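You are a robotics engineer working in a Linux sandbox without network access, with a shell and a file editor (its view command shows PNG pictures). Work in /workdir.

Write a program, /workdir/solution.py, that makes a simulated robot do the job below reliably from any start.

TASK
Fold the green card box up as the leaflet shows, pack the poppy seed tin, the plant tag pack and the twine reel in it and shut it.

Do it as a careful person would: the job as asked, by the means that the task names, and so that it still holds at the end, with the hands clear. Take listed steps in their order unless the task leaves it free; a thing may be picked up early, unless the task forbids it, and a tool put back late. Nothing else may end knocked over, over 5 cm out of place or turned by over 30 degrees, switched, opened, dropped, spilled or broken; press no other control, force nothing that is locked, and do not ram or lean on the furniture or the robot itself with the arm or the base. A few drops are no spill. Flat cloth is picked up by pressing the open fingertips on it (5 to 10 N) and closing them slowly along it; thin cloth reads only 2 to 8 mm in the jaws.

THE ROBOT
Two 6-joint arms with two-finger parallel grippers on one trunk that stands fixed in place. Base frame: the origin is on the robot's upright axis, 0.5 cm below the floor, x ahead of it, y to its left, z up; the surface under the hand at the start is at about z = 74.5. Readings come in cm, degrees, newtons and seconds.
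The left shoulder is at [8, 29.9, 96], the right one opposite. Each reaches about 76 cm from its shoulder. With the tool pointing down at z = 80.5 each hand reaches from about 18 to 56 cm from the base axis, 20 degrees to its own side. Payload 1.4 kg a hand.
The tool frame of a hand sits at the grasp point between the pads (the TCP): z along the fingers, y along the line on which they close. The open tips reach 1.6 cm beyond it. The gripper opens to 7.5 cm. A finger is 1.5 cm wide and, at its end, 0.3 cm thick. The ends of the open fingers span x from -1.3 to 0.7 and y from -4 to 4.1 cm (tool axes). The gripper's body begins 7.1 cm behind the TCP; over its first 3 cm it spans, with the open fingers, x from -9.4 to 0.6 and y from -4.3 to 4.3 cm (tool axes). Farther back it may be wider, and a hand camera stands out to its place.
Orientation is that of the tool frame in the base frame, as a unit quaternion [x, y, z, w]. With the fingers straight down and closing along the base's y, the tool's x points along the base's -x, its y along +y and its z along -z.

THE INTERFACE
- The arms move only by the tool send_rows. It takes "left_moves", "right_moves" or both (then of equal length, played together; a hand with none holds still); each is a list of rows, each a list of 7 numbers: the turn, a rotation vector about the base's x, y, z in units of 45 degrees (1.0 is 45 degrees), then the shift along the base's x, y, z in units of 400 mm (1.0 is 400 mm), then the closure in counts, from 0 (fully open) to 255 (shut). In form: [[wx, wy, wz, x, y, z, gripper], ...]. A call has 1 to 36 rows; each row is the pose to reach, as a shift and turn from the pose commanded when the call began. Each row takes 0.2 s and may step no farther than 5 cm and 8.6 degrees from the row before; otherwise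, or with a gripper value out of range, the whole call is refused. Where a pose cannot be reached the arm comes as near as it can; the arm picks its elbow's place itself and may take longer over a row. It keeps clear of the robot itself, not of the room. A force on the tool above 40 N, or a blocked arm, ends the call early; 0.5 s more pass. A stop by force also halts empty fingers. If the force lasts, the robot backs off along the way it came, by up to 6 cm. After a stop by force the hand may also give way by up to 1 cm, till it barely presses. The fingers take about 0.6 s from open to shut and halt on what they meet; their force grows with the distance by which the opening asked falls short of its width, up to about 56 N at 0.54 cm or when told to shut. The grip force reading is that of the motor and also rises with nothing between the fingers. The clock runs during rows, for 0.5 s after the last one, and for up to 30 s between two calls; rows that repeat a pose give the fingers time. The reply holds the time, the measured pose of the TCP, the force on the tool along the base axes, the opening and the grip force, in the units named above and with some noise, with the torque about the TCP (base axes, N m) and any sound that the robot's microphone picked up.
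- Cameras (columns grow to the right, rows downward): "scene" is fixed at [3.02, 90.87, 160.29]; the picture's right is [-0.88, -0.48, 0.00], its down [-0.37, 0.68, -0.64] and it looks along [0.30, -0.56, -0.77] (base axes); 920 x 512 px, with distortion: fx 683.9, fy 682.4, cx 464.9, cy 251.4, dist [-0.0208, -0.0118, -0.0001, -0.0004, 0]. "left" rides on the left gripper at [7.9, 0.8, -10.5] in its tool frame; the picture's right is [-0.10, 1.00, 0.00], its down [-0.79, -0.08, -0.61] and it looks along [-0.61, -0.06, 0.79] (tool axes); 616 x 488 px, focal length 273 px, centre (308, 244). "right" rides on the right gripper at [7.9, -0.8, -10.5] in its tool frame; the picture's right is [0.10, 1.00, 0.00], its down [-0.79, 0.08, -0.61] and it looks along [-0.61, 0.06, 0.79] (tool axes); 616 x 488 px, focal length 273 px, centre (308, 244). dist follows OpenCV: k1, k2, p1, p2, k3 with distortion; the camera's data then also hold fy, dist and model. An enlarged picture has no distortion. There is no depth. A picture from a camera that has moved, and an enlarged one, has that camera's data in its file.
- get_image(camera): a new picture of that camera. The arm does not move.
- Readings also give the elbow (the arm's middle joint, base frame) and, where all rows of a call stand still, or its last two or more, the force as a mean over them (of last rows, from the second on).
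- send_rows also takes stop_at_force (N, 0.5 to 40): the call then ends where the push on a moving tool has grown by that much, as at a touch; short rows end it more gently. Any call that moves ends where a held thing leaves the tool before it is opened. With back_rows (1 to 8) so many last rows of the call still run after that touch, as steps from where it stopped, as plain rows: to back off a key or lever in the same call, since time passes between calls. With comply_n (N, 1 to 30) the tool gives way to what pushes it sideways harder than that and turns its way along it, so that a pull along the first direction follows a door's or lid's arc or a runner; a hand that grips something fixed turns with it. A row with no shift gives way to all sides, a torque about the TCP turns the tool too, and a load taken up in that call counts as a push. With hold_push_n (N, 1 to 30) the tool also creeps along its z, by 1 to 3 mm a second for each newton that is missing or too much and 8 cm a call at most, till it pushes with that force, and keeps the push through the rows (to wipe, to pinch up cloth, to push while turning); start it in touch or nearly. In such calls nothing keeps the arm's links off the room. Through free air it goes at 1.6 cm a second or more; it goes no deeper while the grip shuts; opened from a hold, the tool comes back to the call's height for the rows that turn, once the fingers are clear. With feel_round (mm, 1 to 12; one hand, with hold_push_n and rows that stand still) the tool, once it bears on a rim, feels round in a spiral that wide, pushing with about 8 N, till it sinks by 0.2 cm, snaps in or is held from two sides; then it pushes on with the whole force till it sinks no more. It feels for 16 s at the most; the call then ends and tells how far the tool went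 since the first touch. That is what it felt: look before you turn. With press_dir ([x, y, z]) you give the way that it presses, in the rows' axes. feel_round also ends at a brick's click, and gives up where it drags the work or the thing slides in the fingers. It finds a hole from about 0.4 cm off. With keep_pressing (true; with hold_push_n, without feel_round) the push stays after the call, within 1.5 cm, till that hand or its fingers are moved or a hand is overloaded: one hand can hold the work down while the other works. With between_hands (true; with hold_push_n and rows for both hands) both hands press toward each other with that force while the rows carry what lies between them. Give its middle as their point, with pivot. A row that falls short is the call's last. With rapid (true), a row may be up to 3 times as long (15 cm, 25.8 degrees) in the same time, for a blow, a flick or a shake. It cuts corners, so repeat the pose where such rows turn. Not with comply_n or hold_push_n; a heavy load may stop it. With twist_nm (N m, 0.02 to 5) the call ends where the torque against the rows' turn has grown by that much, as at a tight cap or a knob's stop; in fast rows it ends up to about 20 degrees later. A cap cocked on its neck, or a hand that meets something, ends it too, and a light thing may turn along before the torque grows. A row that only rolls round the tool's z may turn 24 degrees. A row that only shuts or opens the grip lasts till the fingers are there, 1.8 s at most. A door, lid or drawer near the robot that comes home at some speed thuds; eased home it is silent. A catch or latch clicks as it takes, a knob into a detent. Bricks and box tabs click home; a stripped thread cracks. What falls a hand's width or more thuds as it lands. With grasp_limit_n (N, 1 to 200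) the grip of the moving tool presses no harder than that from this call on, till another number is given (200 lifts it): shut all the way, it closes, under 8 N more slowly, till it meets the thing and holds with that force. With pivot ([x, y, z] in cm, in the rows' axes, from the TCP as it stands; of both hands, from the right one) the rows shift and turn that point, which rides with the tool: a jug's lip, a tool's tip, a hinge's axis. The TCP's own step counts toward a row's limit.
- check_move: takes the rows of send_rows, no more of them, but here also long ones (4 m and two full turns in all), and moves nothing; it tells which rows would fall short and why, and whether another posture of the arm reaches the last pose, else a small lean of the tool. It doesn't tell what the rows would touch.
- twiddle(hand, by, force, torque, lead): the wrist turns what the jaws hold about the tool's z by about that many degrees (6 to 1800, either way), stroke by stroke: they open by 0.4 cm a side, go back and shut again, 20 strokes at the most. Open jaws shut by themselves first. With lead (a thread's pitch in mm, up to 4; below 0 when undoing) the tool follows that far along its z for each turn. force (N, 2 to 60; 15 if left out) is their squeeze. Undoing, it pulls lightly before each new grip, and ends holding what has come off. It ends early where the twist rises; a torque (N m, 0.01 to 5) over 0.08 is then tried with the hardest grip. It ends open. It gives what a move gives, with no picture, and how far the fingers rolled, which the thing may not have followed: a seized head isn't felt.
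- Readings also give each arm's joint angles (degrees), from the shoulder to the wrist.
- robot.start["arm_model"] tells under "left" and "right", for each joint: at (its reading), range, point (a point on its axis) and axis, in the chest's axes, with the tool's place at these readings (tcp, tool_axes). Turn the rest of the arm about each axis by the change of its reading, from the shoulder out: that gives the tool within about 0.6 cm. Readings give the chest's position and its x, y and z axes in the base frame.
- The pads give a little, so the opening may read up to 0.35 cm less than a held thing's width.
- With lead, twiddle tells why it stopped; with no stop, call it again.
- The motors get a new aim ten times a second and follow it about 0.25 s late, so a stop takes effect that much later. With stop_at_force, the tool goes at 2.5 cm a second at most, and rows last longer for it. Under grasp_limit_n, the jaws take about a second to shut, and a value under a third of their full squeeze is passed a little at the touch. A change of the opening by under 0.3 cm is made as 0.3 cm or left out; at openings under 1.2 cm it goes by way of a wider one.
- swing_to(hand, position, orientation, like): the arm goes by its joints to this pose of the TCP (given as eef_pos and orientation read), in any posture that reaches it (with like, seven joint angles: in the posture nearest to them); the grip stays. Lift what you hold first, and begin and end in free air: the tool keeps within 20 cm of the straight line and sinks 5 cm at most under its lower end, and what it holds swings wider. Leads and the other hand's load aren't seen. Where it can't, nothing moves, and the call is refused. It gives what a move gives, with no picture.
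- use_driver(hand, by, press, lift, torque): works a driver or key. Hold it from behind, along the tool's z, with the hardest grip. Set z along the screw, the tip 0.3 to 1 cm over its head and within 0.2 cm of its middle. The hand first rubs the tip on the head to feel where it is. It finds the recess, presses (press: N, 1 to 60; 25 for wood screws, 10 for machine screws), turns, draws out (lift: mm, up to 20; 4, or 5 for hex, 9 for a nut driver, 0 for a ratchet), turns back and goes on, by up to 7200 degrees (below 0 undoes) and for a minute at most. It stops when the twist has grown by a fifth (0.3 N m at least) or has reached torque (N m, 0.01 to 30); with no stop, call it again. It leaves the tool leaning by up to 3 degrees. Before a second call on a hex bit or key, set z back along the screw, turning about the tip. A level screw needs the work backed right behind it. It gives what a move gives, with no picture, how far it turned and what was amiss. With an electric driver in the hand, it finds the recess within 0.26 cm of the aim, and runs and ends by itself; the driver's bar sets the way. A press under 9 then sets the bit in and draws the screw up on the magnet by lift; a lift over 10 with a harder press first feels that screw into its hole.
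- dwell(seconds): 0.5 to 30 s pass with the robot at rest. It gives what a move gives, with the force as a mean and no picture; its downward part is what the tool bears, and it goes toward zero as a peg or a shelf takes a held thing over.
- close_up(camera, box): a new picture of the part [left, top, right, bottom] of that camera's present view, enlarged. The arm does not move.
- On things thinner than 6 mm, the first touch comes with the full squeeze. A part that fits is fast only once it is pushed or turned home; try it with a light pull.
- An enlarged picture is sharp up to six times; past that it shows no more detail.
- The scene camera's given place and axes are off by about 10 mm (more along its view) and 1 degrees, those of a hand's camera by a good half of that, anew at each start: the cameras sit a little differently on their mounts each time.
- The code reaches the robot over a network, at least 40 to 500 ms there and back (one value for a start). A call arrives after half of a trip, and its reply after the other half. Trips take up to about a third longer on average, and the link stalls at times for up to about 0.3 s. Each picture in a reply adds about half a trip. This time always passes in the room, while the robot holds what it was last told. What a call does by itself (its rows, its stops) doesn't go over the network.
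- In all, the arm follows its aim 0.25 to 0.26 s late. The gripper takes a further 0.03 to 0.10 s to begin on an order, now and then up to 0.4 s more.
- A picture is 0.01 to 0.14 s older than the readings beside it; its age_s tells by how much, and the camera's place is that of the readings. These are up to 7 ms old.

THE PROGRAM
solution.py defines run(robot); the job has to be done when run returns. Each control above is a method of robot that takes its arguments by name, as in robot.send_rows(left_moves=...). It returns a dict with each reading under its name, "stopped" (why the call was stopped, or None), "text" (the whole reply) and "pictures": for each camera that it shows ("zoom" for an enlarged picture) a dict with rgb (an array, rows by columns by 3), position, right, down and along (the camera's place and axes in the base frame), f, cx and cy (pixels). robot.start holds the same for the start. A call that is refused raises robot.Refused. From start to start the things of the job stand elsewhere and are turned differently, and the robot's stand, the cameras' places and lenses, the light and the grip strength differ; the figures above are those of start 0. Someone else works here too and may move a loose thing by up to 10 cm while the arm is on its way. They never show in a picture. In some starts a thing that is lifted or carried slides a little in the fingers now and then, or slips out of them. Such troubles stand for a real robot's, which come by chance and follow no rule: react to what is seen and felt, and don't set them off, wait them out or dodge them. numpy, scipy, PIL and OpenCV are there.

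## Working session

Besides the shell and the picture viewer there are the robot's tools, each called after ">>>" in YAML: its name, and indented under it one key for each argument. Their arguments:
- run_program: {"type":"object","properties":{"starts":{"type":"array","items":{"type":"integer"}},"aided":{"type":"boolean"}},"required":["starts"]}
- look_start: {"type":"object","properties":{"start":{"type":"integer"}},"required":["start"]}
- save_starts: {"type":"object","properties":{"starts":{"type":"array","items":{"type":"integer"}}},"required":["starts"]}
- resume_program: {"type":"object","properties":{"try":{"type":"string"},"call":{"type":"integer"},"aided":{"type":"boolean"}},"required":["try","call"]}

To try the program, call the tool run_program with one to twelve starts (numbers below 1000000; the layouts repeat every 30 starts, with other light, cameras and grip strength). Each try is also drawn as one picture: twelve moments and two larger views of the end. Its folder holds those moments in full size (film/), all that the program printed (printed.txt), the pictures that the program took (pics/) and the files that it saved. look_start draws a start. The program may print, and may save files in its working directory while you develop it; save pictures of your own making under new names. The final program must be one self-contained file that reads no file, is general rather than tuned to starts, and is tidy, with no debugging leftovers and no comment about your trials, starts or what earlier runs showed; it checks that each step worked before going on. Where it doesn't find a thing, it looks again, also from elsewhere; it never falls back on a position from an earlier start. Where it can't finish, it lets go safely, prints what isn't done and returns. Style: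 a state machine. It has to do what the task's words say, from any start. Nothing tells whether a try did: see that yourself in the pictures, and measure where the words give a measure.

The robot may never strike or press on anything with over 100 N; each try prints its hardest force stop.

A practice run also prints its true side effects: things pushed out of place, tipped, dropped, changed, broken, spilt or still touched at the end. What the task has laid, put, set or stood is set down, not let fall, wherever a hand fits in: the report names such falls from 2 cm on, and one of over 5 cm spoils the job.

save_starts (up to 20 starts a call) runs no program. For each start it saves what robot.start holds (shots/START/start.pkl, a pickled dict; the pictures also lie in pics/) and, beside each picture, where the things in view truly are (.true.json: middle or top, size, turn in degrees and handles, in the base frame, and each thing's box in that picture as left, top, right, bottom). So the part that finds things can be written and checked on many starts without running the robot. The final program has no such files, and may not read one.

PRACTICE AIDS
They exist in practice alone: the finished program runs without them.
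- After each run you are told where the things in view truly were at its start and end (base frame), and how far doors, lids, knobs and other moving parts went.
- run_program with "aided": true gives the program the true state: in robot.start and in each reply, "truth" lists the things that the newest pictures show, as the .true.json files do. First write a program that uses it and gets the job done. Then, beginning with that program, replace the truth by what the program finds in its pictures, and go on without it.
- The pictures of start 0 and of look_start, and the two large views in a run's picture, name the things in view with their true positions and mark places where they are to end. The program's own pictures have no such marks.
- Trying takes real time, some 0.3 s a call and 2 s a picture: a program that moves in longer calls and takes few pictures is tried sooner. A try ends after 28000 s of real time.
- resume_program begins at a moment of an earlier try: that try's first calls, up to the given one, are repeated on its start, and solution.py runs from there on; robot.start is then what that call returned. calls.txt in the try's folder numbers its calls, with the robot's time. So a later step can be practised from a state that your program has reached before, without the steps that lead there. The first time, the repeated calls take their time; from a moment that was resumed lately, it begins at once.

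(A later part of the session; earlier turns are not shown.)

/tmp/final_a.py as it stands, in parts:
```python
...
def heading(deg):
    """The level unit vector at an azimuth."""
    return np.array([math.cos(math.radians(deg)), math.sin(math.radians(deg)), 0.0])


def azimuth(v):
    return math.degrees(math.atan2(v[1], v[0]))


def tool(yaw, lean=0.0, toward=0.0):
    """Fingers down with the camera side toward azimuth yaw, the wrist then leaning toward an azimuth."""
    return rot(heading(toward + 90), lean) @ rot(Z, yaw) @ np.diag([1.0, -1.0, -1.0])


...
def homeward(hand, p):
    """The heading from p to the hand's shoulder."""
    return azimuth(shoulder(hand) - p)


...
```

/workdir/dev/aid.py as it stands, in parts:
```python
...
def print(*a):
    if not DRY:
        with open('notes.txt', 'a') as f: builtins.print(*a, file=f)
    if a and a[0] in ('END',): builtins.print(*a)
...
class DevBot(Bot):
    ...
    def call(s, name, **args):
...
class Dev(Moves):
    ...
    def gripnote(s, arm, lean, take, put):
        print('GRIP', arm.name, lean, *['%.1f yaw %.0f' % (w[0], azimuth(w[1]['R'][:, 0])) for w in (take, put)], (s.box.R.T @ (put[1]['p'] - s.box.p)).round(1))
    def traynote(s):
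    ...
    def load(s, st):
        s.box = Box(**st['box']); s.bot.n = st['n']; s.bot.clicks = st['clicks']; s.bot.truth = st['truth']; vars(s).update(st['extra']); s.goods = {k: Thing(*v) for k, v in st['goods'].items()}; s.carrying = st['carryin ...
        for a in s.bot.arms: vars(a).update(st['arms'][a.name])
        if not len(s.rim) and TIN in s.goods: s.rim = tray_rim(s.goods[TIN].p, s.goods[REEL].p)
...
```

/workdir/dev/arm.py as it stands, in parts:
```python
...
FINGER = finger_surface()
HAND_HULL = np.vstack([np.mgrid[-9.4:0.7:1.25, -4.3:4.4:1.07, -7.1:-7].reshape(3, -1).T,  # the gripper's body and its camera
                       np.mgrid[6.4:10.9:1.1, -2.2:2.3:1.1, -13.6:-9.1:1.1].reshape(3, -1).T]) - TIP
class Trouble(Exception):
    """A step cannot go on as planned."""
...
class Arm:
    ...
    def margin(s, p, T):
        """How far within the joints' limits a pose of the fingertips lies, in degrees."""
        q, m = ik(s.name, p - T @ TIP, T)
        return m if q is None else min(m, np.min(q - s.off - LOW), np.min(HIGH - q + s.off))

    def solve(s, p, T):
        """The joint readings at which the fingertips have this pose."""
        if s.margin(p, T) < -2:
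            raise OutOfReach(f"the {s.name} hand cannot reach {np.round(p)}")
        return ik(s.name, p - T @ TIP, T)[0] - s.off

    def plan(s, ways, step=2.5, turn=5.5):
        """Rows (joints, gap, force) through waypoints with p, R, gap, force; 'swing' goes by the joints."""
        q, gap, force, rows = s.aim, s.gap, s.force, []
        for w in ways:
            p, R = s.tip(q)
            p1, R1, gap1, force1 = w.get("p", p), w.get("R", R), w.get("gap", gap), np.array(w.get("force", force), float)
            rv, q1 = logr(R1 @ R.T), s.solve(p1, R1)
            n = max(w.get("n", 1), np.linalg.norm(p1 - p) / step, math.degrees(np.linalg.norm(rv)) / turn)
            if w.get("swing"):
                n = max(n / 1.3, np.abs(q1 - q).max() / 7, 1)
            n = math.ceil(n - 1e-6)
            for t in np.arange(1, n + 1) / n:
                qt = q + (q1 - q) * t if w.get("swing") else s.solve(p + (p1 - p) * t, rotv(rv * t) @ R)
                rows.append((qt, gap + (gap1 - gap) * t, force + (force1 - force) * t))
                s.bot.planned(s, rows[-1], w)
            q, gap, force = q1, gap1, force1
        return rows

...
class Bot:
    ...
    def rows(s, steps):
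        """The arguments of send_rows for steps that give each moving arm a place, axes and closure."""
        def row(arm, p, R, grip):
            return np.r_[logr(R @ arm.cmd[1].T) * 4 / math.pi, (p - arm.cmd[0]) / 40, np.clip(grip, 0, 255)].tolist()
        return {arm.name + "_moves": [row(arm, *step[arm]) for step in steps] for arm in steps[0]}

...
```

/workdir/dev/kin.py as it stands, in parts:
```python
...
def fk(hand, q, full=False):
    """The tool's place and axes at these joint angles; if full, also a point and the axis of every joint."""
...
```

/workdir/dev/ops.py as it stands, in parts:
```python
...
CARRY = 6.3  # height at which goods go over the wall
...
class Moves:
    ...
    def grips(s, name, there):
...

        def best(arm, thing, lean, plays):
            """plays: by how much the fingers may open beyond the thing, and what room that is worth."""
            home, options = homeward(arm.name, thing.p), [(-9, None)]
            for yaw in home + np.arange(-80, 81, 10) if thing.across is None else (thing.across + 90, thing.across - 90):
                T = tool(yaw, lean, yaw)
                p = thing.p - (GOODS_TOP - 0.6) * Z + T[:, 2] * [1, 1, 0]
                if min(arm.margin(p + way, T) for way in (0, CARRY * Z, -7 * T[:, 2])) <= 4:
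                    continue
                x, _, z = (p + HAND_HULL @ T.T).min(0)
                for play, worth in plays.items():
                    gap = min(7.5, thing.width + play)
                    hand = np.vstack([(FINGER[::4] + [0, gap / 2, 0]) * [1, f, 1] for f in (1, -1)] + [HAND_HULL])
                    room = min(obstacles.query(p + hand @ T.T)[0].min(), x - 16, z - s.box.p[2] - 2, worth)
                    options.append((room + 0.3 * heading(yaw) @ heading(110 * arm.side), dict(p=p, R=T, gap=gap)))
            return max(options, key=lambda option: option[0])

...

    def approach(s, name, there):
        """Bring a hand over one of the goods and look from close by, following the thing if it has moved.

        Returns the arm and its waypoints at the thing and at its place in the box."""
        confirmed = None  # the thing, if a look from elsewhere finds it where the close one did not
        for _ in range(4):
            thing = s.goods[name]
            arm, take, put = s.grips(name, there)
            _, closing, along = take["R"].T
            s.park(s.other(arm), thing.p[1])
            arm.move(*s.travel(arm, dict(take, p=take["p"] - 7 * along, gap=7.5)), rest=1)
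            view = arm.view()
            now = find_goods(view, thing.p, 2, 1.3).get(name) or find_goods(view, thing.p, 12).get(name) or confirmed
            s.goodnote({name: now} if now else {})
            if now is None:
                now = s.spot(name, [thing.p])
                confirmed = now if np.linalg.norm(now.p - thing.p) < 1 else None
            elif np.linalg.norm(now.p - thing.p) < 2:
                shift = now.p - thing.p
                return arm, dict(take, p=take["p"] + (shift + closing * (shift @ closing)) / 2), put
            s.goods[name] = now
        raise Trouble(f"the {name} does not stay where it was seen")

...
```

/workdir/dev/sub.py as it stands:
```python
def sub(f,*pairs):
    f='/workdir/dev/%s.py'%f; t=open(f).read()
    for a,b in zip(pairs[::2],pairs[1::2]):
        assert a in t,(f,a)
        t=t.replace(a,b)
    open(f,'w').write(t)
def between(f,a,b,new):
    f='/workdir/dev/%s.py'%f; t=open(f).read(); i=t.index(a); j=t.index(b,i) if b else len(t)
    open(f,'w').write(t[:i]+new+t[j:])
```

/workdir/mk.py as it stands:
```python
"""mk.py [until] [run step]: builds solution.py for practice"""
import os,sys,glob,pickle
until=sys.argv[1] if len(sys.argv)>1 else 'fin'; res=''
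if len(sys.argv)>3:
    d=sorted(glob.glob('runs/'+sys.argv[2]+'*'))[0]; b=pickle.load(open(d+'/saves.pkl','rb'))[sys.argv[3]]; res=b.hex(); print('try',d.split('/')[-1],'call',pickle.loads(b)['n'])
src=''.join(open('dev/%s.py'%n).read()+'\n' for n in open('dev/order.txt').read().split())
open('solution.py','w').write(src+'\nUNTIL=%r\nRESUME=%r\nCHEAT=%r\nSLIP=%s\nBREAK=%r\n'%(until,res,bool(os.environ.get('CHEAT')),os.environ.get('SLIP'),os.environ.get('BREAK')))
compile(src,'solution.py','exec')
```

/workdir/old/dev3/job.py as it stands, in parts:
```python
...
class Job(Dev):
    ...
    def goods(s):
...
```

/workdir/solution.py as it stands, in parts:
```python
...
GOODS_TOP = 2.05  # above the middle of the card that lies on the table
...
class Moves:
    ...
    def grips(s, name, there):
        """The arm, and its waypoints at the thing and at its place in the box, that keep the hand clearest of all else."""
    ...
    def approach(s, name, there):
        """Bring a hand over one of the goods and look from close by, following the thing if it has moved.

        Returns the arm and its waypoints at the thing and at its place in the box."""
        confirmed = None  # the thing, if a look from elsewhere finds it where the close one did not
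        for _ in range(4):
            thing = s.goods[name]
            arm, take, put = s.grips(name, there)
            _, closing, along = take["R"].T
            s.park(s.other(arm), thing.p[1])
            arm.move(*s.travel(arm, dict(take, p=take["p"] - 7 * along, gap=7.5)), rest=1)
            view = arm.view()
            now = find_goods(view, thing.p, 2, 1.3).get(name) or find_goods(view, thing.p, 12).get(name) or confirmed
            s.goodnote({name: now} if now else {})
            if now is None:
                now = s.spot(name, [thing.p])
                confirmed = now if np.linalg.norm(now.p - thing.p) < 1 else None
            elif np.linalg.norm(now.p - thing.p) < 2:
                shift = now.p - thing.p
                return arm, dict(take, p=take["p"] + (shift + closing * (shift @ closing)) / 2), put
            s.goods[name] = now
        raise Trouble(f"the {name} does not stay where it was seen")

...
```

```bash
cd /workdir; cat > /tmp/e.py <<'E'
from sub import *
between('ops', '        def best(arm, thing, lean, plays):', '    def approach(s, name, there):', '''        def options(arm, thing, lean, plays):
            """Pairs of room and waypoint. plays: by how much the fingers may open beyond the thing, and what room that is worth."""
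            home = homeward(arm.name, thing.p)
            for yaw in home + np.arange(-80, 81, 10) if thing.across is None else (thing.across + 90, thing.across - 90):
                T, rooms = tool(yaw, lean, yaw), {}
                p = thing.p - (GOODS_TOP - 0.6) * Z + T[:, 2] * [1, 1, 0]
                if min(arm.margin(p + way, T) for way in (0, CARRY * Z, -7 * T[:, 2])) <= 4:
                    continue
                x, _, z = (p + HAND_HULL @ T.T).min(0)
                for play, worth in plays.items():
                    gap = min(7.5, thing.width + play)
                    hand = np.vstack([(FINGER[::4] + [0, gap / 2, 0]) * [1, f, 1] for f in (1, -1)] + [HAND_HULL])
                    rooms[gap] = min(obstacles.query(p + hand @ T.T)[0].min(), x - 16, z - s.box.p[2] - 2, worth)
                gap = max(rooms, key=rooms.get)
                yield rooms[gap] + 0.3 * heading(yaw) @ heading(110 * arm.side), dict(p=p, R=T, gap=gap)
        plans = []
        for arm in (s.right, s.left):
            far_side = min(0, 5 + arm.side * s.goods[name].p[1])
            for lean in range(0, 46, 5):
                in_box, put = max(options(arm, there, lean, {1.3: 1.5}), key=lambda option: option[0], default=(-1, None))
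                for room, take in options(arm, s.goods[name], lean, {1.3: 0.7, 1.8: 0.95, 2.8: 1.5}):
                    if min(room, in_box) >= 0:
                        plans.append((min(room - 0.4, in_box) + 0.2 * (room + in_box) - 0.01 * lean + 0.1 * far_side, arm, take, put))
        for merit, arm, take, put in sorted(plans, key=lambda plan: -plan[0]):
            s.gripnote(arm, merit, take, put)
            if not arm.meets_body(take["p"] - 0.8 * (X + Z), take["R"]):
                return arm, take, put
        raise Trouble(f"no hand can get at the {name}")

''')
sub('arm', '''    def plan(s, ways,''', '''    def meets_body(s, p, T):
        """Whether the robot would keep the fingertips from this pose to spare its own body."""
        step = {s: (*fk(s.name, s.solve(p, T)), s.cmd[2])}
        return "robot's body" in s.bot.call("check_move", **s.bot.rows([step]))["text"]

    def plan(s, ways,''')
sub('aid', """print('GRIP', arm.name, lean, *['%.1f yaw %.0f' % (w[0], azimuth(w[1]['R'][:, 0])) for w in (take, put)], (s.box.R.T @ (put[1]['p'] - s.box.p)).round(1))""",
"""print('GRIP', arm.name, round(math.degrees(math.acos(min(1, -take['R'][2, 2])))), *['%.1f yaw %.0f' % (w['gap'], azimuth(w['R'][:, 0])) for w in (take, put)], (s.box.R.T @ (put['p'] - s.box.p)).round(1), 'merit %.2f' % lean)""")
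E
cd dev; cat sub.py; PYTHONPATH=. python3 /tmp/e.py; cd ..; grep -n "def approach" -B6 dev/ops.py; python3 mk.py pack_tags 109_start180 pack_tin
```

```text
def sub(f,*pairs):
    f='/workdir/dev/%s.py'%f; t=open(f).read()
    for a,b in zip(pairs[::2],pairs[1::2]):
        assert a in t,(f,a)
        t=t.replace(a,b)
    open(f,'w').write(t)
def between(f,a,b,new):
    f='/workdir/dev/%s.py'%f; t=open(f).read(); i=t.index(a); j=t.index(b,i) if b else len(t)
    open(f,'w').write(t[:i]+new+t[j:])
497-        for merit, arm, take, put in sorted(plans, key=lambda plan: -plan[0]):
498-            s.gripnote(arm, merit, take, put)
499-            if not arm.meets_body(take["p"] - 0.8 * (X + Z), take["R"]):
500-                return arm, take, put
501-        raise Trouble(f"no hand can get at the {name}")
502-
503:    def approach(s, name, there):
try 109_start180 call 565
```

>>> resume_program:
  try: "109_start180"
  call: 565
  aided: true

```text
start 180: the program ran to its end; ended at 845 s after 56 calls; force stops 0; side effects: none; picture: runs/110_start180/film.png
truly, at the start (base frame, cm): green card box middle [35.3, 22.9, 74.6], turned -87.0 degrees; poppy seed tin middle [25.6, -6.9, 75.9], turned -83.0 degrees; green card box inside top [35.5, 22.9, 74.8], turned -87.0 degrees; plant tag pack middle [33.9, -5.9, 75.8], turned -79.0 degrees; twine reel middle [42.2, -5.0, 75.9], turned -83.0 degrees; moisture meter middle [22.2, -60.4, 91.5], turned 97.0 degrees; green card box back wall middle [44.3, 23.4, 74.6], turned to -0.0 degrees (shut 90.0, open 0.0); green card box front wall middle [26.3, 22.3, 74.6], turned to -0.0 degrees (shut 90.0, open 0.0); green card box left side middle [34.6, 34.9, 74.6], turned to 0.0 degrees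 (shut 90.0, open 0.0); green card box right side middle [36.1, 10.9, 74.6], turned to 0.0 degrees (shut 90.0, open 0.0); green card box wall top middle [23.6, 22.1, 74.6], turned to -0.0 degrees (shut 90.0, open 0.0); green card box left back ear middle [43.6, 35.4, 74.6], turned to 0.0 degrees (shut 90.0, open 0.0); green card box right back ear middle [45.0, 11.4, 74.6], turned to 0.0 degrees (shut 90.0, open 0.0); green card box inner wall middle [21.0, 22.0, 74.6], turned to 0.0 degrees (shut 90.0, open 0.0); green card box left front ear middle [25.4, 34.3, 74.6], turned to -0.0 degrees (shut 90.0, open 0.0); green card box right front ear middle [26.8, 10.3, 74.6], turned to -0.0 degrees (shut 90.0, open 0.0)
truly, at the end (base frame, cm): green card box middle [35.8, 15.1, 74.6], turned -91.0 degrees; poppy seed tin middle [38.7, 19.3, 75.8], turned 39.0 degrees; green card box inside top [35.9, 15.1, 74.8], turned -91.0 degrees; plant tag pack middle [33.9, -6.1, 75.8], turned -79.0 degrees; twine reel middle [40.3, -7.4, 75.9], turned -83.0 degrees; goods tray middle [33.9, -6.1, 75.0], turned -83.0 degrees; green card box right side middle [35.6, 5.5, 77.0], turned to 89.1 degrees (shut 90.0, open 0.0); green card box left side middle [36.0, 24.8, 77.0], turned to 90.6 degrees (shut 90.0, open 0.0); green card box right front ear middle [29.3, 8.5, 77.0], turned to 89.6 degrees (shut 90.0, open 0.0); green card box wall top middle [29.4, 15.3, 79.3], turned to 88.4 degrees (shut 90.0, open 0.0); green card box left lid wing middle [51.0, 23.9, 82.2], turned to 93.8 degrees (shut 90.0, open 0.0); green card box left back ear middle [42.3, 22.0, 76.9], turned to 88.3 degrees (shut 90.0, open 0.0); green card box right back ear middle [42.0, 8.0, 77.0], turned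 to 88.6 degrees (shut 90.0, open 0.0); green card box right lid wing middle [50.6, 5.8, 82.2], turned to 92.9 degrees (shut 90.0, open 0.0); green card box inner wall middle [29.8, 15.2, 77.0], turned to 90.7 degrees (shut 90.0, open 0.0); green card box front wall middle [29.1, 15.3, 77.0], turned to 89.4 degrees (shut 90.0, open 0.0)
truly, parts that move: green card box back wall turns from 90 (shut) to 0 (open) degrees: -0 at the start, -0.7 to 79 on the way, 33.8 at the end; green card box front wall turns from 90 (shut) to 0 (open) degrees: -0 at the start, -0 to 90.6 on the way, 89.4 at the end; green card box left side turns from 90 (shut) to 0 (open) degrees: 0 at the start, 0 to 139.9 on the way, 90.6 at the end; green card box right side turns from 90 (shut) to 0 (open) degrees: 0 at the start, 0 to 140.1 on the way, 89.1 at the end; green card box wall top turns from 90 (shut) to 0 (open) degrees: -0 at the start, -0 to 98.4 on the way, 88.4 at the end; green card box left back ear turns from 90 (shut) to 0 (open) degrees: 0 at the start, -11.3 to 153.8 on the way, 88.3 at the end; green card box right back ear turns from 90 (shut) to 0 (open) degrees: 0 at the start, -11.6 to 156.3 on the way, 88.6 at the end; green card box inner wall turns from 90 (shut) to 0 (open) degrees: 0 at the start, 0 to 109.3 on the way, 90.7 at the end
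END {} pack_tags
```

```bash
cd /workdir; cut -c1-190 runs/110*/notes.txt | head -40;  python3 mk.py pack_tags 109_start182 pack_tin
```

```text
== pack_tin 1 565 t 771.7
569 pinch l [-0.1 -9.8  2.3] e [-0.1 -0.1 -0.3] F [0 0 2] g 0.22 back 33 front 89 side+ 91 side- 89 top 88 bear+ 88 bear- 89 inner 91 fear+ 90 fear- 90 wing+ 94 wing- 93 lid -1 tuck 77 box (
579 LOOK 0 0.80 [35.2 15.4] 0 err [-0. -0.] -0.1 
584 GOODS [1.2 1.2 3.1] reel [  4.9 -22.3] e[0.2 0.1]  tin [ -9.9 -22.1] e[ 0.1 -0.1] pack [ -1.9 -21.2] e[-0.2 -0.2]
GRIP left 20 7.5 yaw 38 6.1 yaw 172 [2.9 4.4 0.6] merit 1.23
CHECK 585 left hand would fall short: row 1 (row 1: the arm would meet the robot's body; short by 6.6 cm and 12.0 degrees; no clear posture 
GRIP left 25 7.5 yaw 38 6.1 yaw 162 [3.  4.3 0.6] merit 1.17
GRIP left 30 7.5 yaw 38 6.1 yaw 162 [3.1 4.2 0.6] merit 1.12
592 GOODS [0.  1.2 1.9]  tin [-10.7 -22.9] e[-0.7 -0.9]
596 land l [-10.4 -22.9   1. ] e [ 0.3 -0.   1. ] F [0 1 7] g 7.49 back 34 box (35.8, 15.1, -1.0, 0)
598 rise l [-10.6 -22.8   1.2] e [0.1 0.  0.1] F [ 0  0 -1] g 7.51
600 rise l [-10.6 -22.8   1.3] e [ 0.   0.1 -0.1] F [ 1  0 -2] g 7.51
602 grip l [-10.6 -22.9   1.5] e [ 0.  -0.1  0.1] F [ 1 -1  0] g 4.73
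608 put l [3.5 4.1 0.8] e [ 0.2 -0.1  0.5] F [-3  0 11] g 4.73
618 LOOK 1 0.79 [35.3 15.5] 0 err [0. 0.] 0.1 
== pack_tin 2 618 t 842.0
621 GOODS [0.  1.2 2.8]  tin [2.8 4.1] e[-0.  -0.1]
== pack_tags 1 621 t 844.5
END {} pack_tags
try 109_start182 call 531
```

>>> resume_program:
  try: "109_start182"
  call: 531
  aided: true

```text
start 182: the program ran to its end; ended at 1002 s after 73 calls; force stops 0; side effects: none; picture: runs/111_start182/film.png
truly, at the start (base frame, cm): green card box middle [40.4, 12.1, 75.1], turned -95.0 degrees; poppy seed tin middle [23.2, -12.8, 76.2], turned -96.0 degrees; green card box inside top [40.6, 12.1, 75.2], turned -95.0 degrees; plant tag pack middle [31.8, -13.7, 76.3], turned -92.0 degrees; twine reel middle [40.4, -14.6, 76.3], turned -96.0 degrees; green card box front wall middle [31.4, 12.9, 75.1], turned to -0.0 degrees (shut 90.0, open 0.0); goods tray middle [31.8, -13.7, 75.5], turned -96.0 degrees; green card box wall top middle [28.7, 13.2, 75.1], turned to -0.0 degrees (shut 90.0, open 0.0); green card box inner wall middle [26.1, 13.4, 75.1], turned to 0.0 degrees (shut 90.0, open 0.0); green card box right front ear middle [30.1, 1.0, 75.1], turned to -0.0 degrees (shut 90.0, open 0.0); green card box left front ear middle [32.3, 24.9, 75.1], turned to -0.0 degrees (shut 90.0, open 0.0); green card box right side middle [39.3, 0.2, 75.1], turned to 0.0 degrees (shut 90.0, open 0.0); green card box left side middle [41.5, 24.1, 75.1], turned to 0.0 degrees (shut 90.0, open 0.0); green card box back wall middle [49.4, 11.3, 75.1], turned to -0.0 degrees (shut 90.0, open 0.0); green card box right back ear middle [48.2, -0.6, 75.1], turned to 0.0 degrees (shut 90.0, open 0.0); green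 card box left back ear middle [50.4, 23.3, 75.1], turned to 0.0 degrees (shut 90.0, open 0.0)
truly, at the end (base frame, cm): green card box middle [35.0, 9.9, 75.1], turned -90.0 degrees; poppy seed tin middle [37.0, 14.1, 76.2], turned 5.0 degrees; green card box inside top [35.2, 9.9, 75.2], turned -90.0 degrees; plant tag pack middle [31.8, -13.7, 76.3], turned -92.0 degrees; twine reel middle [40.4, -14.6, 76.3], turned -96.0 degrees; goods tray middle [31.8, -13.7, 75.5], turned -96.0 degrees; green card box right side middle [35.0, 0.3, 77.5], turned to 90.3 degrees (shut 90.0, open 0.0); green card box left side middle [35.0, 19.5, 77.5], turned to 91.3 degrees (shut 90.0, open 0.0); green card box right front ear middle [28.7, 3.2, 77.4], turned to 89.6 degrees (shut 90.0, open 0.0); green card box wall top middle [28.7, 9.9, 79.8], turned to 91.4 degrees (shut 90.0, open 0.0); green card box left lid wing middle [50.1, 19.0, 82.6], turned to 93.5 degrees (shut 90.0, open 0.0); green card box left back ear middle [41.3, 16.8, 77.4], turned to 89.8 degrees (shut 90.0, open 0.0); green card box right back ear middle [41.1, 2.9, 77.4], turned to 95.2 degrees (shut 90.0, open 0.0); green card box right lid wing middle [50.1, 0.8, 82.6], turned to 91.6 degrees (shut 90.0, open 0.0); green card box inner wall middle [29.0, 9.9, 77.5], turned to 87.7 degrees (shut 90.0, open 0.0); green card box front wall middle [28.3, 9.9, 77.5], turned to 89.4 degrees (shut 90.0, open 0.0)
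truly, parts that move: green card box front wall turns from 90 (shut) to 0 (open) degrees: -0 at the start, -0 to 90.6 on the way, 89.4 at the end; green card box wall top turns from 90 (shut) to 0 (open) degrees: -0 at the start, -0 to 98.3 on the way, 91.4 at the end; green card box inner wall turns from 90 (shut) to 0 (open) degrees: 0 at the start, 0 to 109.5 on the way, 87.7 at the end; green card box right front ear turns from 90 (shut) to 0 (open) degrees: -0 at the start, -11.8 to 117.8 on the way, 89.6 at the end; green card box left front ear turns from 90 (shut) to 0 (open) degrees: -0 at the start, -16.3 to 130.7 on the way, 89.6 at the end; green card box right side turns from 90 (shut) to 0 (open) degrees: 0 at the start, 0 to 140.1 on the way, 90.3 at the end; green card box left side turns from 90 (shut) to 0 (open) degrees: 0 at the start, 0 to 141.9 on the way, 91.3 at the end; green card box back wall turns from 90 (shut) to 0 (open) degrees: -0 at the start, -0.7 to 76.5 on the way, 32.9 at the end
END {} pack_tags
```

```bash
cd /workdir; cut -c1-190 runs/111*/notes.txt | head -40
```

```text
== pack_tin 1 531 t 903.6
535 pinch l [ 0.  -9.9  2.4] e [ 0.  -0.2 -0.2] F [0 0 1] g 0.2 front 89 top 91 inner 88 fear- 90 fear+ 90 side- 90 side+ 92 back 33 bear- 95 bear+ 90 wing- 92 wing+ 94 tuck 78 box (32.5, 16
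545 LOOK 0 0.83 [34.7  9.6] 0 err [-0.1 -0. ] -0.2 
550 GOODS [1.2 1.2 3.2] reel [  5.2 -24.3] e[-0.2  0.1]  tin [-12.  -22.5] e[-0.2  0.1] pack [ -3.4 -23.5] e[-0.3 -0.1]
GRIP right 20 6.2 yaw -104 5.7 yaw -145 [2.9 4.6 0.6] merit 1.12
CHECK 551 right hand would fall short: row 1 (row 1: the arm would meet the robot's body; short by 12.2 cm and 4.0 degrees; no clear posture
GRIP right 20 6.2 yaw -94 5.7 yaw -145 [2.9 4.6 0.6] merit 1.10
GRIP right 25 6.2 yaw -94 5.7 yaw -155 [3.  4.6 0.6] merit 1.05
GRIP right 30 6.2 yaw -94 5.7 yaw -165 [3.1 4.5 0.6] merit 1.00
GRIP right 25 6.2 yaw -104 5.7 yaw -155 [3.  4.6 0.6] merit 0.99
GRIP right 20 6.2 yaw -84 5.7 yaw -145 [2.9 4.6 0.6] merit 0.96
GRIP right 20 6.2 yaw -74 5.7 yaw -145 [2.9 4.6 0.6] merit 0.92
GRIP right 35 6.2 yaw -94 5.7 yaw -165 [3.2 4.5 0.6] merit 0.91
GRIP right 25 6.2 yaw -84 5.7 yaw -155 [3.  4.6 0.6] merit 0.91
GRIP right 35 6.2 yaw -54 5.7 yaw -165 [3.2 4.5 0.6] merit 0.88
GRIP right 30 6.2 yaw -64 5.7 yaw -165 [3.1 4.5 0.6] merit 0.87
GRIP right 25 6.2 yaw -74 5.7 yaw -155 [3.  4.6 0.6] merit 0.86
GRIP right 30 6.2 yaw -84 5.7 yaw -165 [3.1 4.5 0.6] merit 0.85
GRIP right 30 6.2 yaw -74 5.7 yaw -165 [3.1 4.5 0.6] merit 0.81
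GRIP right 35 6.2 yaw -64 5.7 yaw -165 [3.2 4.5 0.6] merit 0.77
GRIP right 30 6.2 yaw -54 5.7 yaw -165 [3.1 4.5 0.6] merit 0.77
GRIP right 35 6.2 yaw -84 5.7 yaw -165 [3.2 4.5 0.6] merit 0.77
GRIP right 30 5.7 yaw -104 5.7 yaw -165 [3.1 4.5 0.6] merit 0.73
GRIP right 35 6.2 yaw -74 5.7 yaw -165 [3.2 4.5 0.6] merit 0.72
GRIP right 25 5.7 yaw -64 5.7 yaw -155 [3.  4.6 0.6] merit 0.72
GRIP left 5 6.2 yaw 101 5.7 yaw -157 [2.7 4.4 0.6] merit 0.48
576 GOODS [0.  1.1 1.9]  tin [-12.  -23.1] e[-0.3 -0.5]
CHECK 577 left hand would fall short: row 3, 4 (row 3: the arm would meet the robot's body; short by 0.4 cm and 0.0 degrees; no clear postur
581 land l [-12.2 -23.    1.1] e [-0.1 -0.1  1.2] F [1 1 7] g 6.18 box (35.0, 9.8, 0.0, 0)
583 rise l [-12.1 -23.3   1.9] e [ 0.  -0.4  0.6] F [ 0 -1 -1] g 6.19
585 grip l [-12.  -23.3   1.9] e [ 0.1 -0.4  0.6] F [ 1 -2  0] g 4.42
591 put l [2.4 4.6 1. ] e [-0.3  0.1  0.7] F [0 0 8] g 4.42
601 LOOK 1 0.82 [34.7  9.7] 0 err [-0.1 -0.1] -0.1 
== pack_tin 2 601 t 997.2
604 GOODS [0.  1.1 1.9]  tin [2.1 4.1] e[ 0.  -0.2]
== pack_tags 1 604 t 1001.4
END {} pack_tags
```

```bash
cd /workdir; grep GOODS runs/109_start180/notes.txt | cut -c1-150 | sed -n 2,7p; cat > /tmp/e.py <<'E'
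from sub import *
between('ops', '        for merit, arm, take, put in sorted(plans', '    def approach(s, name, there):', '''        if not plans:
            raise Trouble(f"no hand can get at the {name}")
        plans = [plan[1:] for plan in sorted(plans, key=lambda plan: -plan[0])[:60]]
        arm, take, put = next(((arm, take, put) for arm, take, put in plans if not arm.meets_body(take["p"] - 0.8 * (X + Z), take["R"])), plans[0])
        s.gripnote(arm, 0, take, put)
        return arm, take, put

''')
E
cd dev; PYTHONPATH=. python3 /tmp/e.py; cd ..; python3 fin.py 1; wc -l solution.py; grep -n "def grips" -A48 solution.py
```

```text
69 GOODS [1.2 1.1 2.3] reel [  5.7 -23.3] e[0.2 0.3]  tin [-11.  -25.2] e[ 0.2 -0.1] pack [ -3.  -23.9] e[-0.1  0.5]
584 GOODS [1.2 1.1 3.1] reel [  4.9 -22.3] e[0.2 0.1]  tin [ -9.8 -22.2] e[ 0.2 -0.1] pack [ -1.8 -21.4] e[-0.2 -0.3]
589 GOODS [0.  1.1 2. ]  tin [-10.5 -22.9] e[-0.5 -0.8]
622 GOODS [0.  1.2 2.8]  tin [3.  4.1] e[-0.  -0.1]
627 GOODS [1.2 0.  2.2] reel [  5.1 -22.1] e[0.4 0.3]
628 GOODS [1.2 0.  2.3] reel [  5.2 -22. ] e[0.4 0.4] pack [ -1.5 -20.6] e[0.1 0.5]
1787 lines; undefined set() set() unused {'run', '_'}

LONG
        nearer = np.interp(bent, [10, 30], [0, 1.8])  # a wall that has been bent before gives way more, so its edge needs more room
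            """Pairs of room and waypoint. plays: by how much the fingers may open beyond the thing, and what room that is worth."""
1786 solution.py
1277:    def grips(self, name, there):
1278-        """The arm, and its waypoints at the thing and at its place in the box, that keep the hand clearest of all else."""
1279-        obstacles = [footprint(self.goods[other]) - down * Z for other in self.goods if other != name for down in (0, 0.8, 1.6)]
1280-        obstacles = cKDTree(np.vstack([self.rim, *obstacles, *(self.box.surface(panel) for panel in NAMES[1:])]))
1281-
1282-        def options(arm, thing, lean, plays):
1283-            """Pairs of room and waypoint. plays: by how much the fingers may open beyond the thing, and what room that is worth."""
1284-            home = homeward(arm.name, thing.p)
1285-            for yaw in home + np.arange(-80, 81, 10) if thing.across is None else (thing.across + 90, thing.across - 90):
1286-                T, rooms = tool(yaw, lean, yaw), {}
1287-                p = thing.p - (GOODS_TOP - 0.6) * Z + T[:, 2] * [1, 1, 0]
1288-                if min(arm.margin(p + way, T) for way in (0, CARRY * Z, -7 * T[:, 2])) <= 4:
1289-                    continue
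1290-                x, _, z = (p + HAND_HULL @ T.T).min(0)
1291-                for play, worth in plays.items():
1292-                    gap = min(7.5, thing.width + play)
1293-                    hand = np.vstack([(FINGER[::4] + [0, gap / 2, 0]) * [1, f, 1] for f in (1, -1)] + [HAND_HULL])
1294-                    rooms[gap] = min(obstacles.query(p + hand @ T.T)[0].min(), x - 16, z - self.box.p[2] - 2, worth)
1295-                gap = max(rooms, key=rooms.get)
1296-                yield rooms[gap] + 0.3 * heading(yaw) @ heading(110 * arm.side), dict(p=p, R=T, gap=gap)
1297-        plans = []
1298-        for arm in (self.right, self.left):
1299-            far_side = min(0, 5 + arm.side * self.goods[name].p[1])
1300-            for lean in range(0, 46, 5):
1301-                in_box, put = max(options(arm, there, lean, {1.3: 1.5}), key=lambda option: option[0], default=(-1, None))
1302-                for room, take in options(arm, self.goods[name], lean, {1.3: 0.7, 1.8: 0.95, 2.8: 1.5}):
1303-                    if min(room, in_box) >= 0:
1304-                        plans.append((min(room - 0.4, in_box) + 0.2 * (room + in_box) - 0.01 * lean + 0.1 * far_side,
1305-                                      arm, take, put))
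1306-        if not plans:
1307-            raise Trouble(f"no hand can get at the {name}")
1308-        plans = [plan[1:] for plan in sorted(plans, key=lambda plan: -plan[0])[:60]]
1309-        arm, take, put = next(((arm, take, put)
1310-                               for arm, take, put in plans if not arm.meets_body(take["p"] - 0.8 * (X + Z), take["R"])), plans[0])
1311-        return arm, take, put
1312-
1313-    def approach(self, name, there):
1314-        """Bring a hand over one of the goods and look from close by, following the thing if it has moved.
1315-
1316-        Returns the arm and its waypoints at the thing and at its place in the box."""
1317-        confirmed = None  # the thing, if a look from elsewhere finds it where the close one did not
1318-        for _ in range(4):
1319-            thing = self.goods[name]
1320-            arm, take, put = self.grips(name, there)
1321-            _, closing, along = take["R"].T
1322-            self.park(self.other(arm), thing.p[1])
1323-            arm.move(*self.travel(arm, dict(take, p=take["p"] - 7 * along, gap=7.5)), rest=1)
1324-            view = arm.view()
1325-            now = find_goods(view, thing.p, 2, 1.3).get(name) or find_goods(view, thing.p, 12).get(name) or confirmed
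```

```bash
cd /workdir; cat > th.py <<'E'
import sys,pickle,glob
d=sorted(glob.glob('runs/'+sys.argv[1]))[-1]; last={}
for n,name,tag,r,_,A in pickle.load(open(d+'/log.pkl','rb')):
    for t in r.get('truth',[]):
        if t['name'] in sys.argv[2:]:
            c=t['centre']
            if t['name'] in last and max(abs(a-b) for a,b in zip(c,last[t['name']]))>.05: print(n,name,tag,t['name'],last[t['name']],c,'L',r.get('left_eef_pos'),'R',r.get('right_eef_pos'))
            last[t['name']]=c
E
python3 th.py 110_start180 'twine reel' 'goods tray'; echo; python3 th.py 109_start180 'twine reel' 'goods tray' | head
```

```text
596 send_rows pack_tin twine reel [40.3, -7.3, 75.9] [40.3, -7.4, 75.9] L [25.13, -7.83, 76.87] R [29.84, -32.4, 97.54]
596 send_rows pack_tin goods tray [33.9, -5.9, 75.0] [33.9, -6.1, 75.0] L [25.13, -7.83, 76.87] R [29.84, -32.4, 97.54]

521 send_rows right_wing twine reel [42.2, -5.0, 75.9] [40.3, -7.3, 75.9] L [36.57, -4.05, 82.85] R [29.91, -32.31, 97.93]
600 send_rows pack_tin goods tray [33.9, -5.9, 75.0] [33.9, -6.0, 75.0] L [26.01, -7.47, 77.33] R [29.95, -32.41, 97.58]
674 send_rows pack_reel goods tray [33.9, -6.0, 75.0] [33.9, -5.9, 75.0] L [30.75, 31.81, 98.02] R [40.25, -7.17, 76.58]
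678 send_rows pack_reel twine reel [40.3, -7.3, 75.9] [40.4, -7.4, 75.9] L [30.75, 31.81, 98.02] R [40.35, -7.04, 77.0]
680 send_rows pack_reel twine reel [40.4, -7.4, 75.9] [37.4, -2.4, 81.3] L [30.75, 31.81, 98.03] R [37.27, -2.12, 82.49]
682 send_rows pack_reel twine reel [37.4, -2.4, 81.3] [38.9, 11.1, 78.4] L [30.73, 31.82, 98.02] R [38.99, 11.09, 79.55]
684 send_rows pack_reel twine reel [38.9, 11.1, 78.4] [38.7, 10.8, 75.8] L [30.73, 31.82, 98.02] R [38.87, 10.81, 76.91]
701 send_rows shut_lid twine reel [38.7, 10.8, 75.8] [38.7, 10.9, 75.8] L [35.62, 4.8, 78.3] R [29.74, -32.33, 97.99]
703 send_rows shut_lid twine reel [38.7, 10.9, 75.8] [41.5, 11.2, 75.9] L [38.49, 5.46, 78.4] R [29.74, -32.33, 97.99]
705 send_rows shut_lid twine reel [41.5, 11.2, 75.9] [41.5, 11.3, 75.8] L [38.92, 5.35, 82.38] R [29.74, -32.33, 97.99]
```

```bash
cd /workdir; cat > /tmp/e.py <<'E'
from sub import *
between('ops', '        plans = [plan[1:] for plan in sorted', '    def approach(s, name, there):', '''        plans = [plan[1:] for plan in sorted(plans, key=lambda plan: -plan[0])[:60]]
        free = ((arm, take, put) for arm, take, put in plans if not arm.meets_body(take["p"] - 0.8 * (X + Z), take["R"]))
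        return next(free, plans[0])

''')
sub('ops', '''            arm, take, put = s.grips(name, there)
''','''            arm, take, put = s.grips(name, there)
            s.gripnote(arm, 0, take, put)
''',
'  # a wall that has been bent before gives way more, so its edge needs more room', '  # a wall once bent gives way more: keep farther from its edge',
'"""Pairs of room and waypoint. plays: by how much the fingers may open beyond the thing, and what room that is worth."""',
'"""Rooms and waypoints. plays: how far the fingers may open beyond the thing, and what room that is worth."""')
E
cd dev; PYTHONPATH=. python3 /tmp/e.py; cd ..; python3 fin.py 1; cp solution.py old/final_ctx15a.py
```

```text
1786 lines; undefined set() set() unused {'_', 'run'}

LONG
```

>>> run_program:
  starts: [123,124,125,126,127,128,129,130,131,132,133,134]

```text
start 123: the program ran to its end; ended at 1135 s after 839 calls; force stops 0; side effects: none; picture: runs/112_start123/film.png
truly, at the start (base frame, cm): green card box middle [39.2, 28.5, 75.0], turned -19.0 degrees; poppy seed tin middle [31.1, -6.5, 76.2], turned -93.0 degrees; green card box inside top [39.3, 28.7, 75.2], turned -19.0 degrees; plant tag pack middle [39.9, -7.1, 76.1], turned -89.0 degrees; twine reel middle [48.8, -7.6, 76.2], turned -93.0 degrees; moisture meter middle [18.8, -58.6, 91.9], turned 87.0 degrees; green card box front wall middle [36.3, 20.0, 75.0], turned to -0.0 degrees (shut 90.0, open 0.0); green card box wall top middle [35.4, 17.4, 75.0], turned to -0.0 degrees (shut 90.0, open 0.0); green card box inner wall middle [34.5, 14.9, 75.0], turned to -0.0 degrees (shut 90.0, open 0.0); green card box left front ear middle [24.9, 23.7, 75.0], turned to -0.0 degrees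 (shut 90.0, open 0.0); green card box right front ear middle [47.5, 15.8, 75.0], turned to -0.0 degrees (shut 90.0, open 0.0); green card box left side middle [27.9, 32.5, 75.0], turned to 0.0 degrees (shut 90.0, open 0.0); green card box right side middle [50.6, 24.6, 75.0], turned to 0.0 degrees (shut 90.0, open 0.0); seedling tray middle [45.4, -64.5, 94.3], turned 87.0 degrees; green card box back wall middle [42.2, 37.0, 75.0], turned to -0.0 degrees (shut 90.0, open 0.0); green card box left back ear middle [30.8, 40.9, 75.0], turned to 0.0 degrees (shut 90.0, open 0.0)
truly, at the end (base frame, cm): moisture meter middle [18.8, -58.6, 91.9], turned 87.0 degrees; green card box left side middle [38.4, 22.9, 77.4], turned to 91.0 degrees (shut 90.0, open 0.0); green card box left lid wing middle [38.9, 22.4, 77.6], turned to 92.7 degrees (shut 90.0, open 0.0); green card box wall top middle [32.0, 13.4, 79.7], turned to 91.7 degrees (shut 90.0, open 0.0); green card box lid middle [39.0, 13.3, 79.4], turned to 95.5 degrees (shut 90.0, open 0.0); green card box front wall middle [31.6, 13.4, 77.4], turned to 89.4 degrees (shut 90.0, open 0.0); green card box inner wall middle [32.3, 13.4, 77.4], turned to 87.5 degrees (shut 90.0, open 0.0); green card box lid flap middle [32.8, 13.4, 77.2], turned to 84.1 degrees (shut 90.0, open 0.0); green card box back wall middle [45.1, 13.2, 77.4], turned to 87.5 degrees (shut 90.0, open 0.0); green card box right side middle [38.2, 3.7, 77.4], turned to 89.8 degrees (shut 90.0, open 0.0); goods tray middle [39.9, -7.1, 75.5], turned -93.0 degrees; seedling tray middle [45.4, -64.5, 94.3], turned 87.0 degrees
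truly, parts that move: green card box front wall turns from 90 (shut) to 0 (open) degrees: -0 at the start, -0 to 90.6 on the way, 89.4 at the end; green card box wall top turns from 90 (shut) to 0 (open) degrees: -0 at the start, -0 to 98.2 on the way, 91.7 at the end; green card box inner wall turns from 90 (shut) to 0 (open) degrees: -0 at the start, -0 to 110.3 on the way, 87.5 at the end; green card box left front ear turns from 90 (shut) to 0 (open) degrees: -0 at the start, -14.9 to 129 on the way, 89.6 at the end; green card box right front ear turns from 90 (shut) to 0 (open) degrees: -0 at the start, -9.6 to 113.8 on the way, 89.6 at the end; green card box left side turns from 90 (shut) to 0 (open) degrees: 0 at the start, 0 to 141.6 on the way, 91 at the end; green card box right side turns from 90 (shut) to 0 (open) degrees: 0 at the start, 0 to 139.1 on the way, 89.8 at the end; green card box back wall turns from 90 (shut) to 0 (open) degrees: -0 at the start, -0.7 to 90.6 on the way, 87.5 at the end

start 124: the program ran to its end; ended at 1006 s after 781 calls; force stops 0; side effects: none; picture: runs/112_start124/film.png
truly, at the start (base frame, cm): green card box middle [45.6, 27.3, 73.5], turned -94.0 degrees; poppy seed tin middle [33.5, -1.8, 74.6], turned -86.0 degrees; green card box inside top [45.8, 27.3, 73.6], turned -94.0 degrees; plant tag pack middle [41.8, -1.1, 74.6], turned -82.0 degrees; twine reel middle [50.1, -0.5, 74.7], turned -86.0 degrees; moisture meter middle [27.9, -55.1, 90.3], turned 94.0 degrees; green card box inner wall middle [31.3, 28.3, 73.5], turned to 0.0 degrees (shut 90.0, open 0.0); green card box wall top middle [33.9, 28.1, 73.5], turned to -0.0 degrees (shut 90.0, open 0.0); green card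 box front wall middle [36.6, 27.9, 73.5], turned to -0.0 degrees (shut 90.0, open 0.0); green card box right front ear middle [35.6, 16.0, 73.5], turned to -0.0 degrees (shut 90.0, open 0.0); seedling tray middle [55.2, -57.3, 92.5], turned 94.0 degrees; green card box right side middle [44.8, 15.3, 73.5], turned to 0.0 degrees (shut 90.0, open 0.0); green card box left front ear middle [37.2, 39.9, 73.5], turned to -0.0 degrees (shut 90.0, open 0.0); green card box left side middle [46.4, 39.3, 73.5], turned to 0.0 degrees (shut 90.0, open 0.0); green card box right back ear middle [53.7, 14.7, 73.5], turned to 0.0 degrees (shut 90.0, open 0.0); green card box back wall middle [54.6, 26.7, 73.5], turned to -0.0 degrees (shut 90.0, open 0.0)
truly, at the end (base frame, cm): green card box inside top [37.4, 19.4, 73.6], turned -89.0 degrees; moisture meter middle [27.9, -55.1, 90.3], turned 94.0 degrees; green card box wall top middle [30.8, 19.3, 78.2], turned to 86.8 degrees (shut 90.0, open 0.0); green card box left side middle [37.0, 29.1, 75.8], turned to 89.8 degrees (shut 90.0, open 0.0); green card box left lid wing middle [37.5, 28.6, 76.1], turned to 92.7 degrees (shut 90.0, open 0.0); green card box lid middle [37.9, 19.5, 77.8], turned to 95.5 degrees (shut 90.0, open 0.0); green card box inner wall middle [31.2, 19.3, 75.9], turned to 92.3 degrees (shut 90.0, open 0.0); green card box front wall middle [30.5, 19.3, 75.8], turned to 89.4 degrees (shut 90.0, open 0.0); green card box lid flap middle [31.7, 19.3, 75.6], turned to 84.1 degrees (shut 90.0, open 0.0); green card box back wall middle [44.0, 19.6, 75.8], turned to 87.5 degrees (shut 90.0, open 0.0); green card box right side middle [37.4, 9.8, 75.8], turned to 89.8 degrees (shut 90.0, open 0.0);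 seedling tray middle [55.2, -57.3, 92.5], turned 94.0 degrees; copper watering jug middle [7.2, -63.1, 95.6], turned -66.0 degrees; goods tray middle [41.8, -1.1, 73.9], turned -86.0 degrees
truly, parts that move: green card box inner wall turns from 90 (shut) to 0 (open) degrees: 0 at the start, 0 to 110.6 on the way, 92.3 at the end; green card box wall top turns from 90 (shut) to 0 (open) degrees: -0 at the start, -0 to 98.4 on the way, 86.8 at the end; green card box front wall turns from 90 (shut) to 0 (open) degrees: -0 at the start, -0 to 90.6 on the way, 89.4 at the end; green card box right front ear turns from 90 (shut) to 0 (open) degrees: -0 at the start, -5.8 to 113.9 on the way, 89.6 at the end; green card box right side turns from 90 (shut) to 0 (open) degrees: 0 at the start, 0 to 137.3 on the way, 89.8 at the end; green card box left front ear turns from 90 (shut) to 0 (open) degrees: -0 at the start, -22.4 to 126.8 on the way, 89.6 at the end; green card box left side turns from 90 (shut) to 0 (open) degrees: 0 at the start, 0 to 144.2 on the way, 89.8 at the end; green card box right back ear turns from 90 (shut) to 0 (open) degrees: 0 at the start, -5.8 to 149.2 on the way, 90.1 at the end

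start 125: the program ran to its end; ended at 1198 s after 943 calls; force stops 0; side effects: none; picture: runs/112_start125/film.png
truly, at the start (base frame, cm): green card box middle [47.1, 33.3, 74.5], turned 25.0 degrees; poppy seed tin middle [42.0, -1.9, 75.6], turned -87.0 degrees; green card box inside top [47.0, 33.4, 74.6], turned 25.0 degrees; plant tag pack middle [49.9, -1.5, 75.7], turned -83.0 degrees; twine reel middle [57.9, -1.1, 75.7], turned -87.0 degrees; moisture meter middle [34.6, -55.1, 91.3], turned 93.0 degrees; green card box left side middle [36.2, 28.2, 74.5], turned to 0.0 degrees (shut 90.0, open 0.0); green card box left back ear middle [32.5, 36.3, 74.5], turned to 0.0 degrees (shut 90.0, open 0.0); green card box left front ear middle [40.2, 19.8, 74.5], turned to -0.0 degrees (shut 90.0, open 0.0); green card box left lid wing middle [29.7, 44.8, 74.5], turned to 0.0 degrees (shut 90.0, open 0.0); green card box back wall middle [43.3, 41.4, 74.5], turned to -0.0 degrees (shut 90.0, open 0.0); green card box front wall middle [50.9, 25.1, 74.5], turned to -0.0 degrees (shut 90.0, open 0.0); green card box lid middle [39.7, 49.1, 74.5], turned to -0.0 degrees (shut 90.0, open 0.0); green card box wall top middle [52.1, 22.6, 74.5], turned to -0.0 degrees (shut 90.0, open 0.0); green card box inner wall middle [53.2, 20.2, 74.5], turned to -0.0 degrees (shut 90.0, open 0.0); green card box lid flap middle [36.3, 56.4, 74.5], turned to 0.0 degrees (shut 90.0, open 0.0)
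truly, at the end (base frame, cm): green card box inside top [38.4, 19.6, 74.6], turned -90.0 degrees; moisture meter middle [34.6, -55.1, 91.3], turned 93.0 degrees; green card box wall top middle [31.9, 19.5, 79.2], turned to 89.3 degrees (shut 90.0, open 0.0); green card box left side middle [38.2, 29.2, 76.8], turned to 90.1 degrees (shut 90.0, open 0.0); green card box left lid wing middle [38.7, 28.7, 77.1], turned to 93.2 degrees (shut 90.0, open 0.0); green card box front wall middle [31.6, 19.5, 76.8], turned to 89.4 degrees (shut 90.0, open 0.0); green card box lid middle [39.0, 19.6, 78.8], turned to 95.5 degrees (shut 90.0, open 0.0); green card box lid flap middle [32.7, 19.5, 76.6], turned to 84.1 degrees (shut 90.0, open 0.0); green card box back wall middle [45.0, 19.6, 76.8], turned to 87.5 degrees (shut 90.0, open 0.0); green card box right lid wing middle [38.8, 10.4, 77.1], turned to 91.9 degrees (shut 90.0, open 0.0); green card box right side middle [38.3, 9.9, 76.8], turned to 89.8 degrees (shut 90.0, open 0.0); copper watering jug middle [13.7, -62.5, 96.6], turned -67.0 degrees; seedling tray middle [61.8, -58.0, 93.7], turned 93.0 degrees; goods tray middle [50.0, -1.5, 74.9], turned -87.0 degrees
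truly, parts that move: green card box left side turns from 90 (shut) to 0 (open) degrees: 0 at the start, 0 to 141.6 on the way, 90.1 at the end; green card box left back ear turns from 90 (shut) to 0 (open) degrees: 0 at the start, -14.8 to 153.1 on the way, 89.4 at the end; green card box left front ear turns from 90 (shut) to 0 (open) degrees: -0 at the start, -14.9 to 125.9 on the way, 89.6 at the end; green card box left lid wing turns from 90 (shut) to 0 (open) degrees: 0 at the start, 0 to 156.9 on the way, 93.2 at the end; green card box back wall turns from 90 (shut) to 0 (open) degrees: -0 at the start, -0.8 to 90.6 on the way, 87.5 at the end; green card box front wall turns from 90 (shut) to 0 (open) degrees: -0 at the start, -1.1 to 90.7 on the way, 89.4 at the end; green card box lid turns from 90 (shut) to 0 (open) degrees: -0 at the start, -1 to 95.6 on the way, 95.5 at the end; green card box wall top turns from 90 (shut) to 0 (open) degrees: -0 at the start, -0 to 98.3 on the way, 89.3 at the end
pack_tags: the way is not free: right hand would fall short: row 3, 4, 5 (row 3: the arm would meet the other arm; short by 1.2 cm and 0.0 degrees; no clear posture reaches the last pose from here; it does with the tool turned by [10.0, 10.0, 5.0] degrees about the base axes)
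recover: the way is not free: right hand would fall short: row 10 (row 10: the arm would meet the other arm; short by 0.4 cm and 0.0 degrees; no clear posture reaches the last pose from here; it does with the tool turned by [1.0, -14.0, -5.0] degrees about the base axes)
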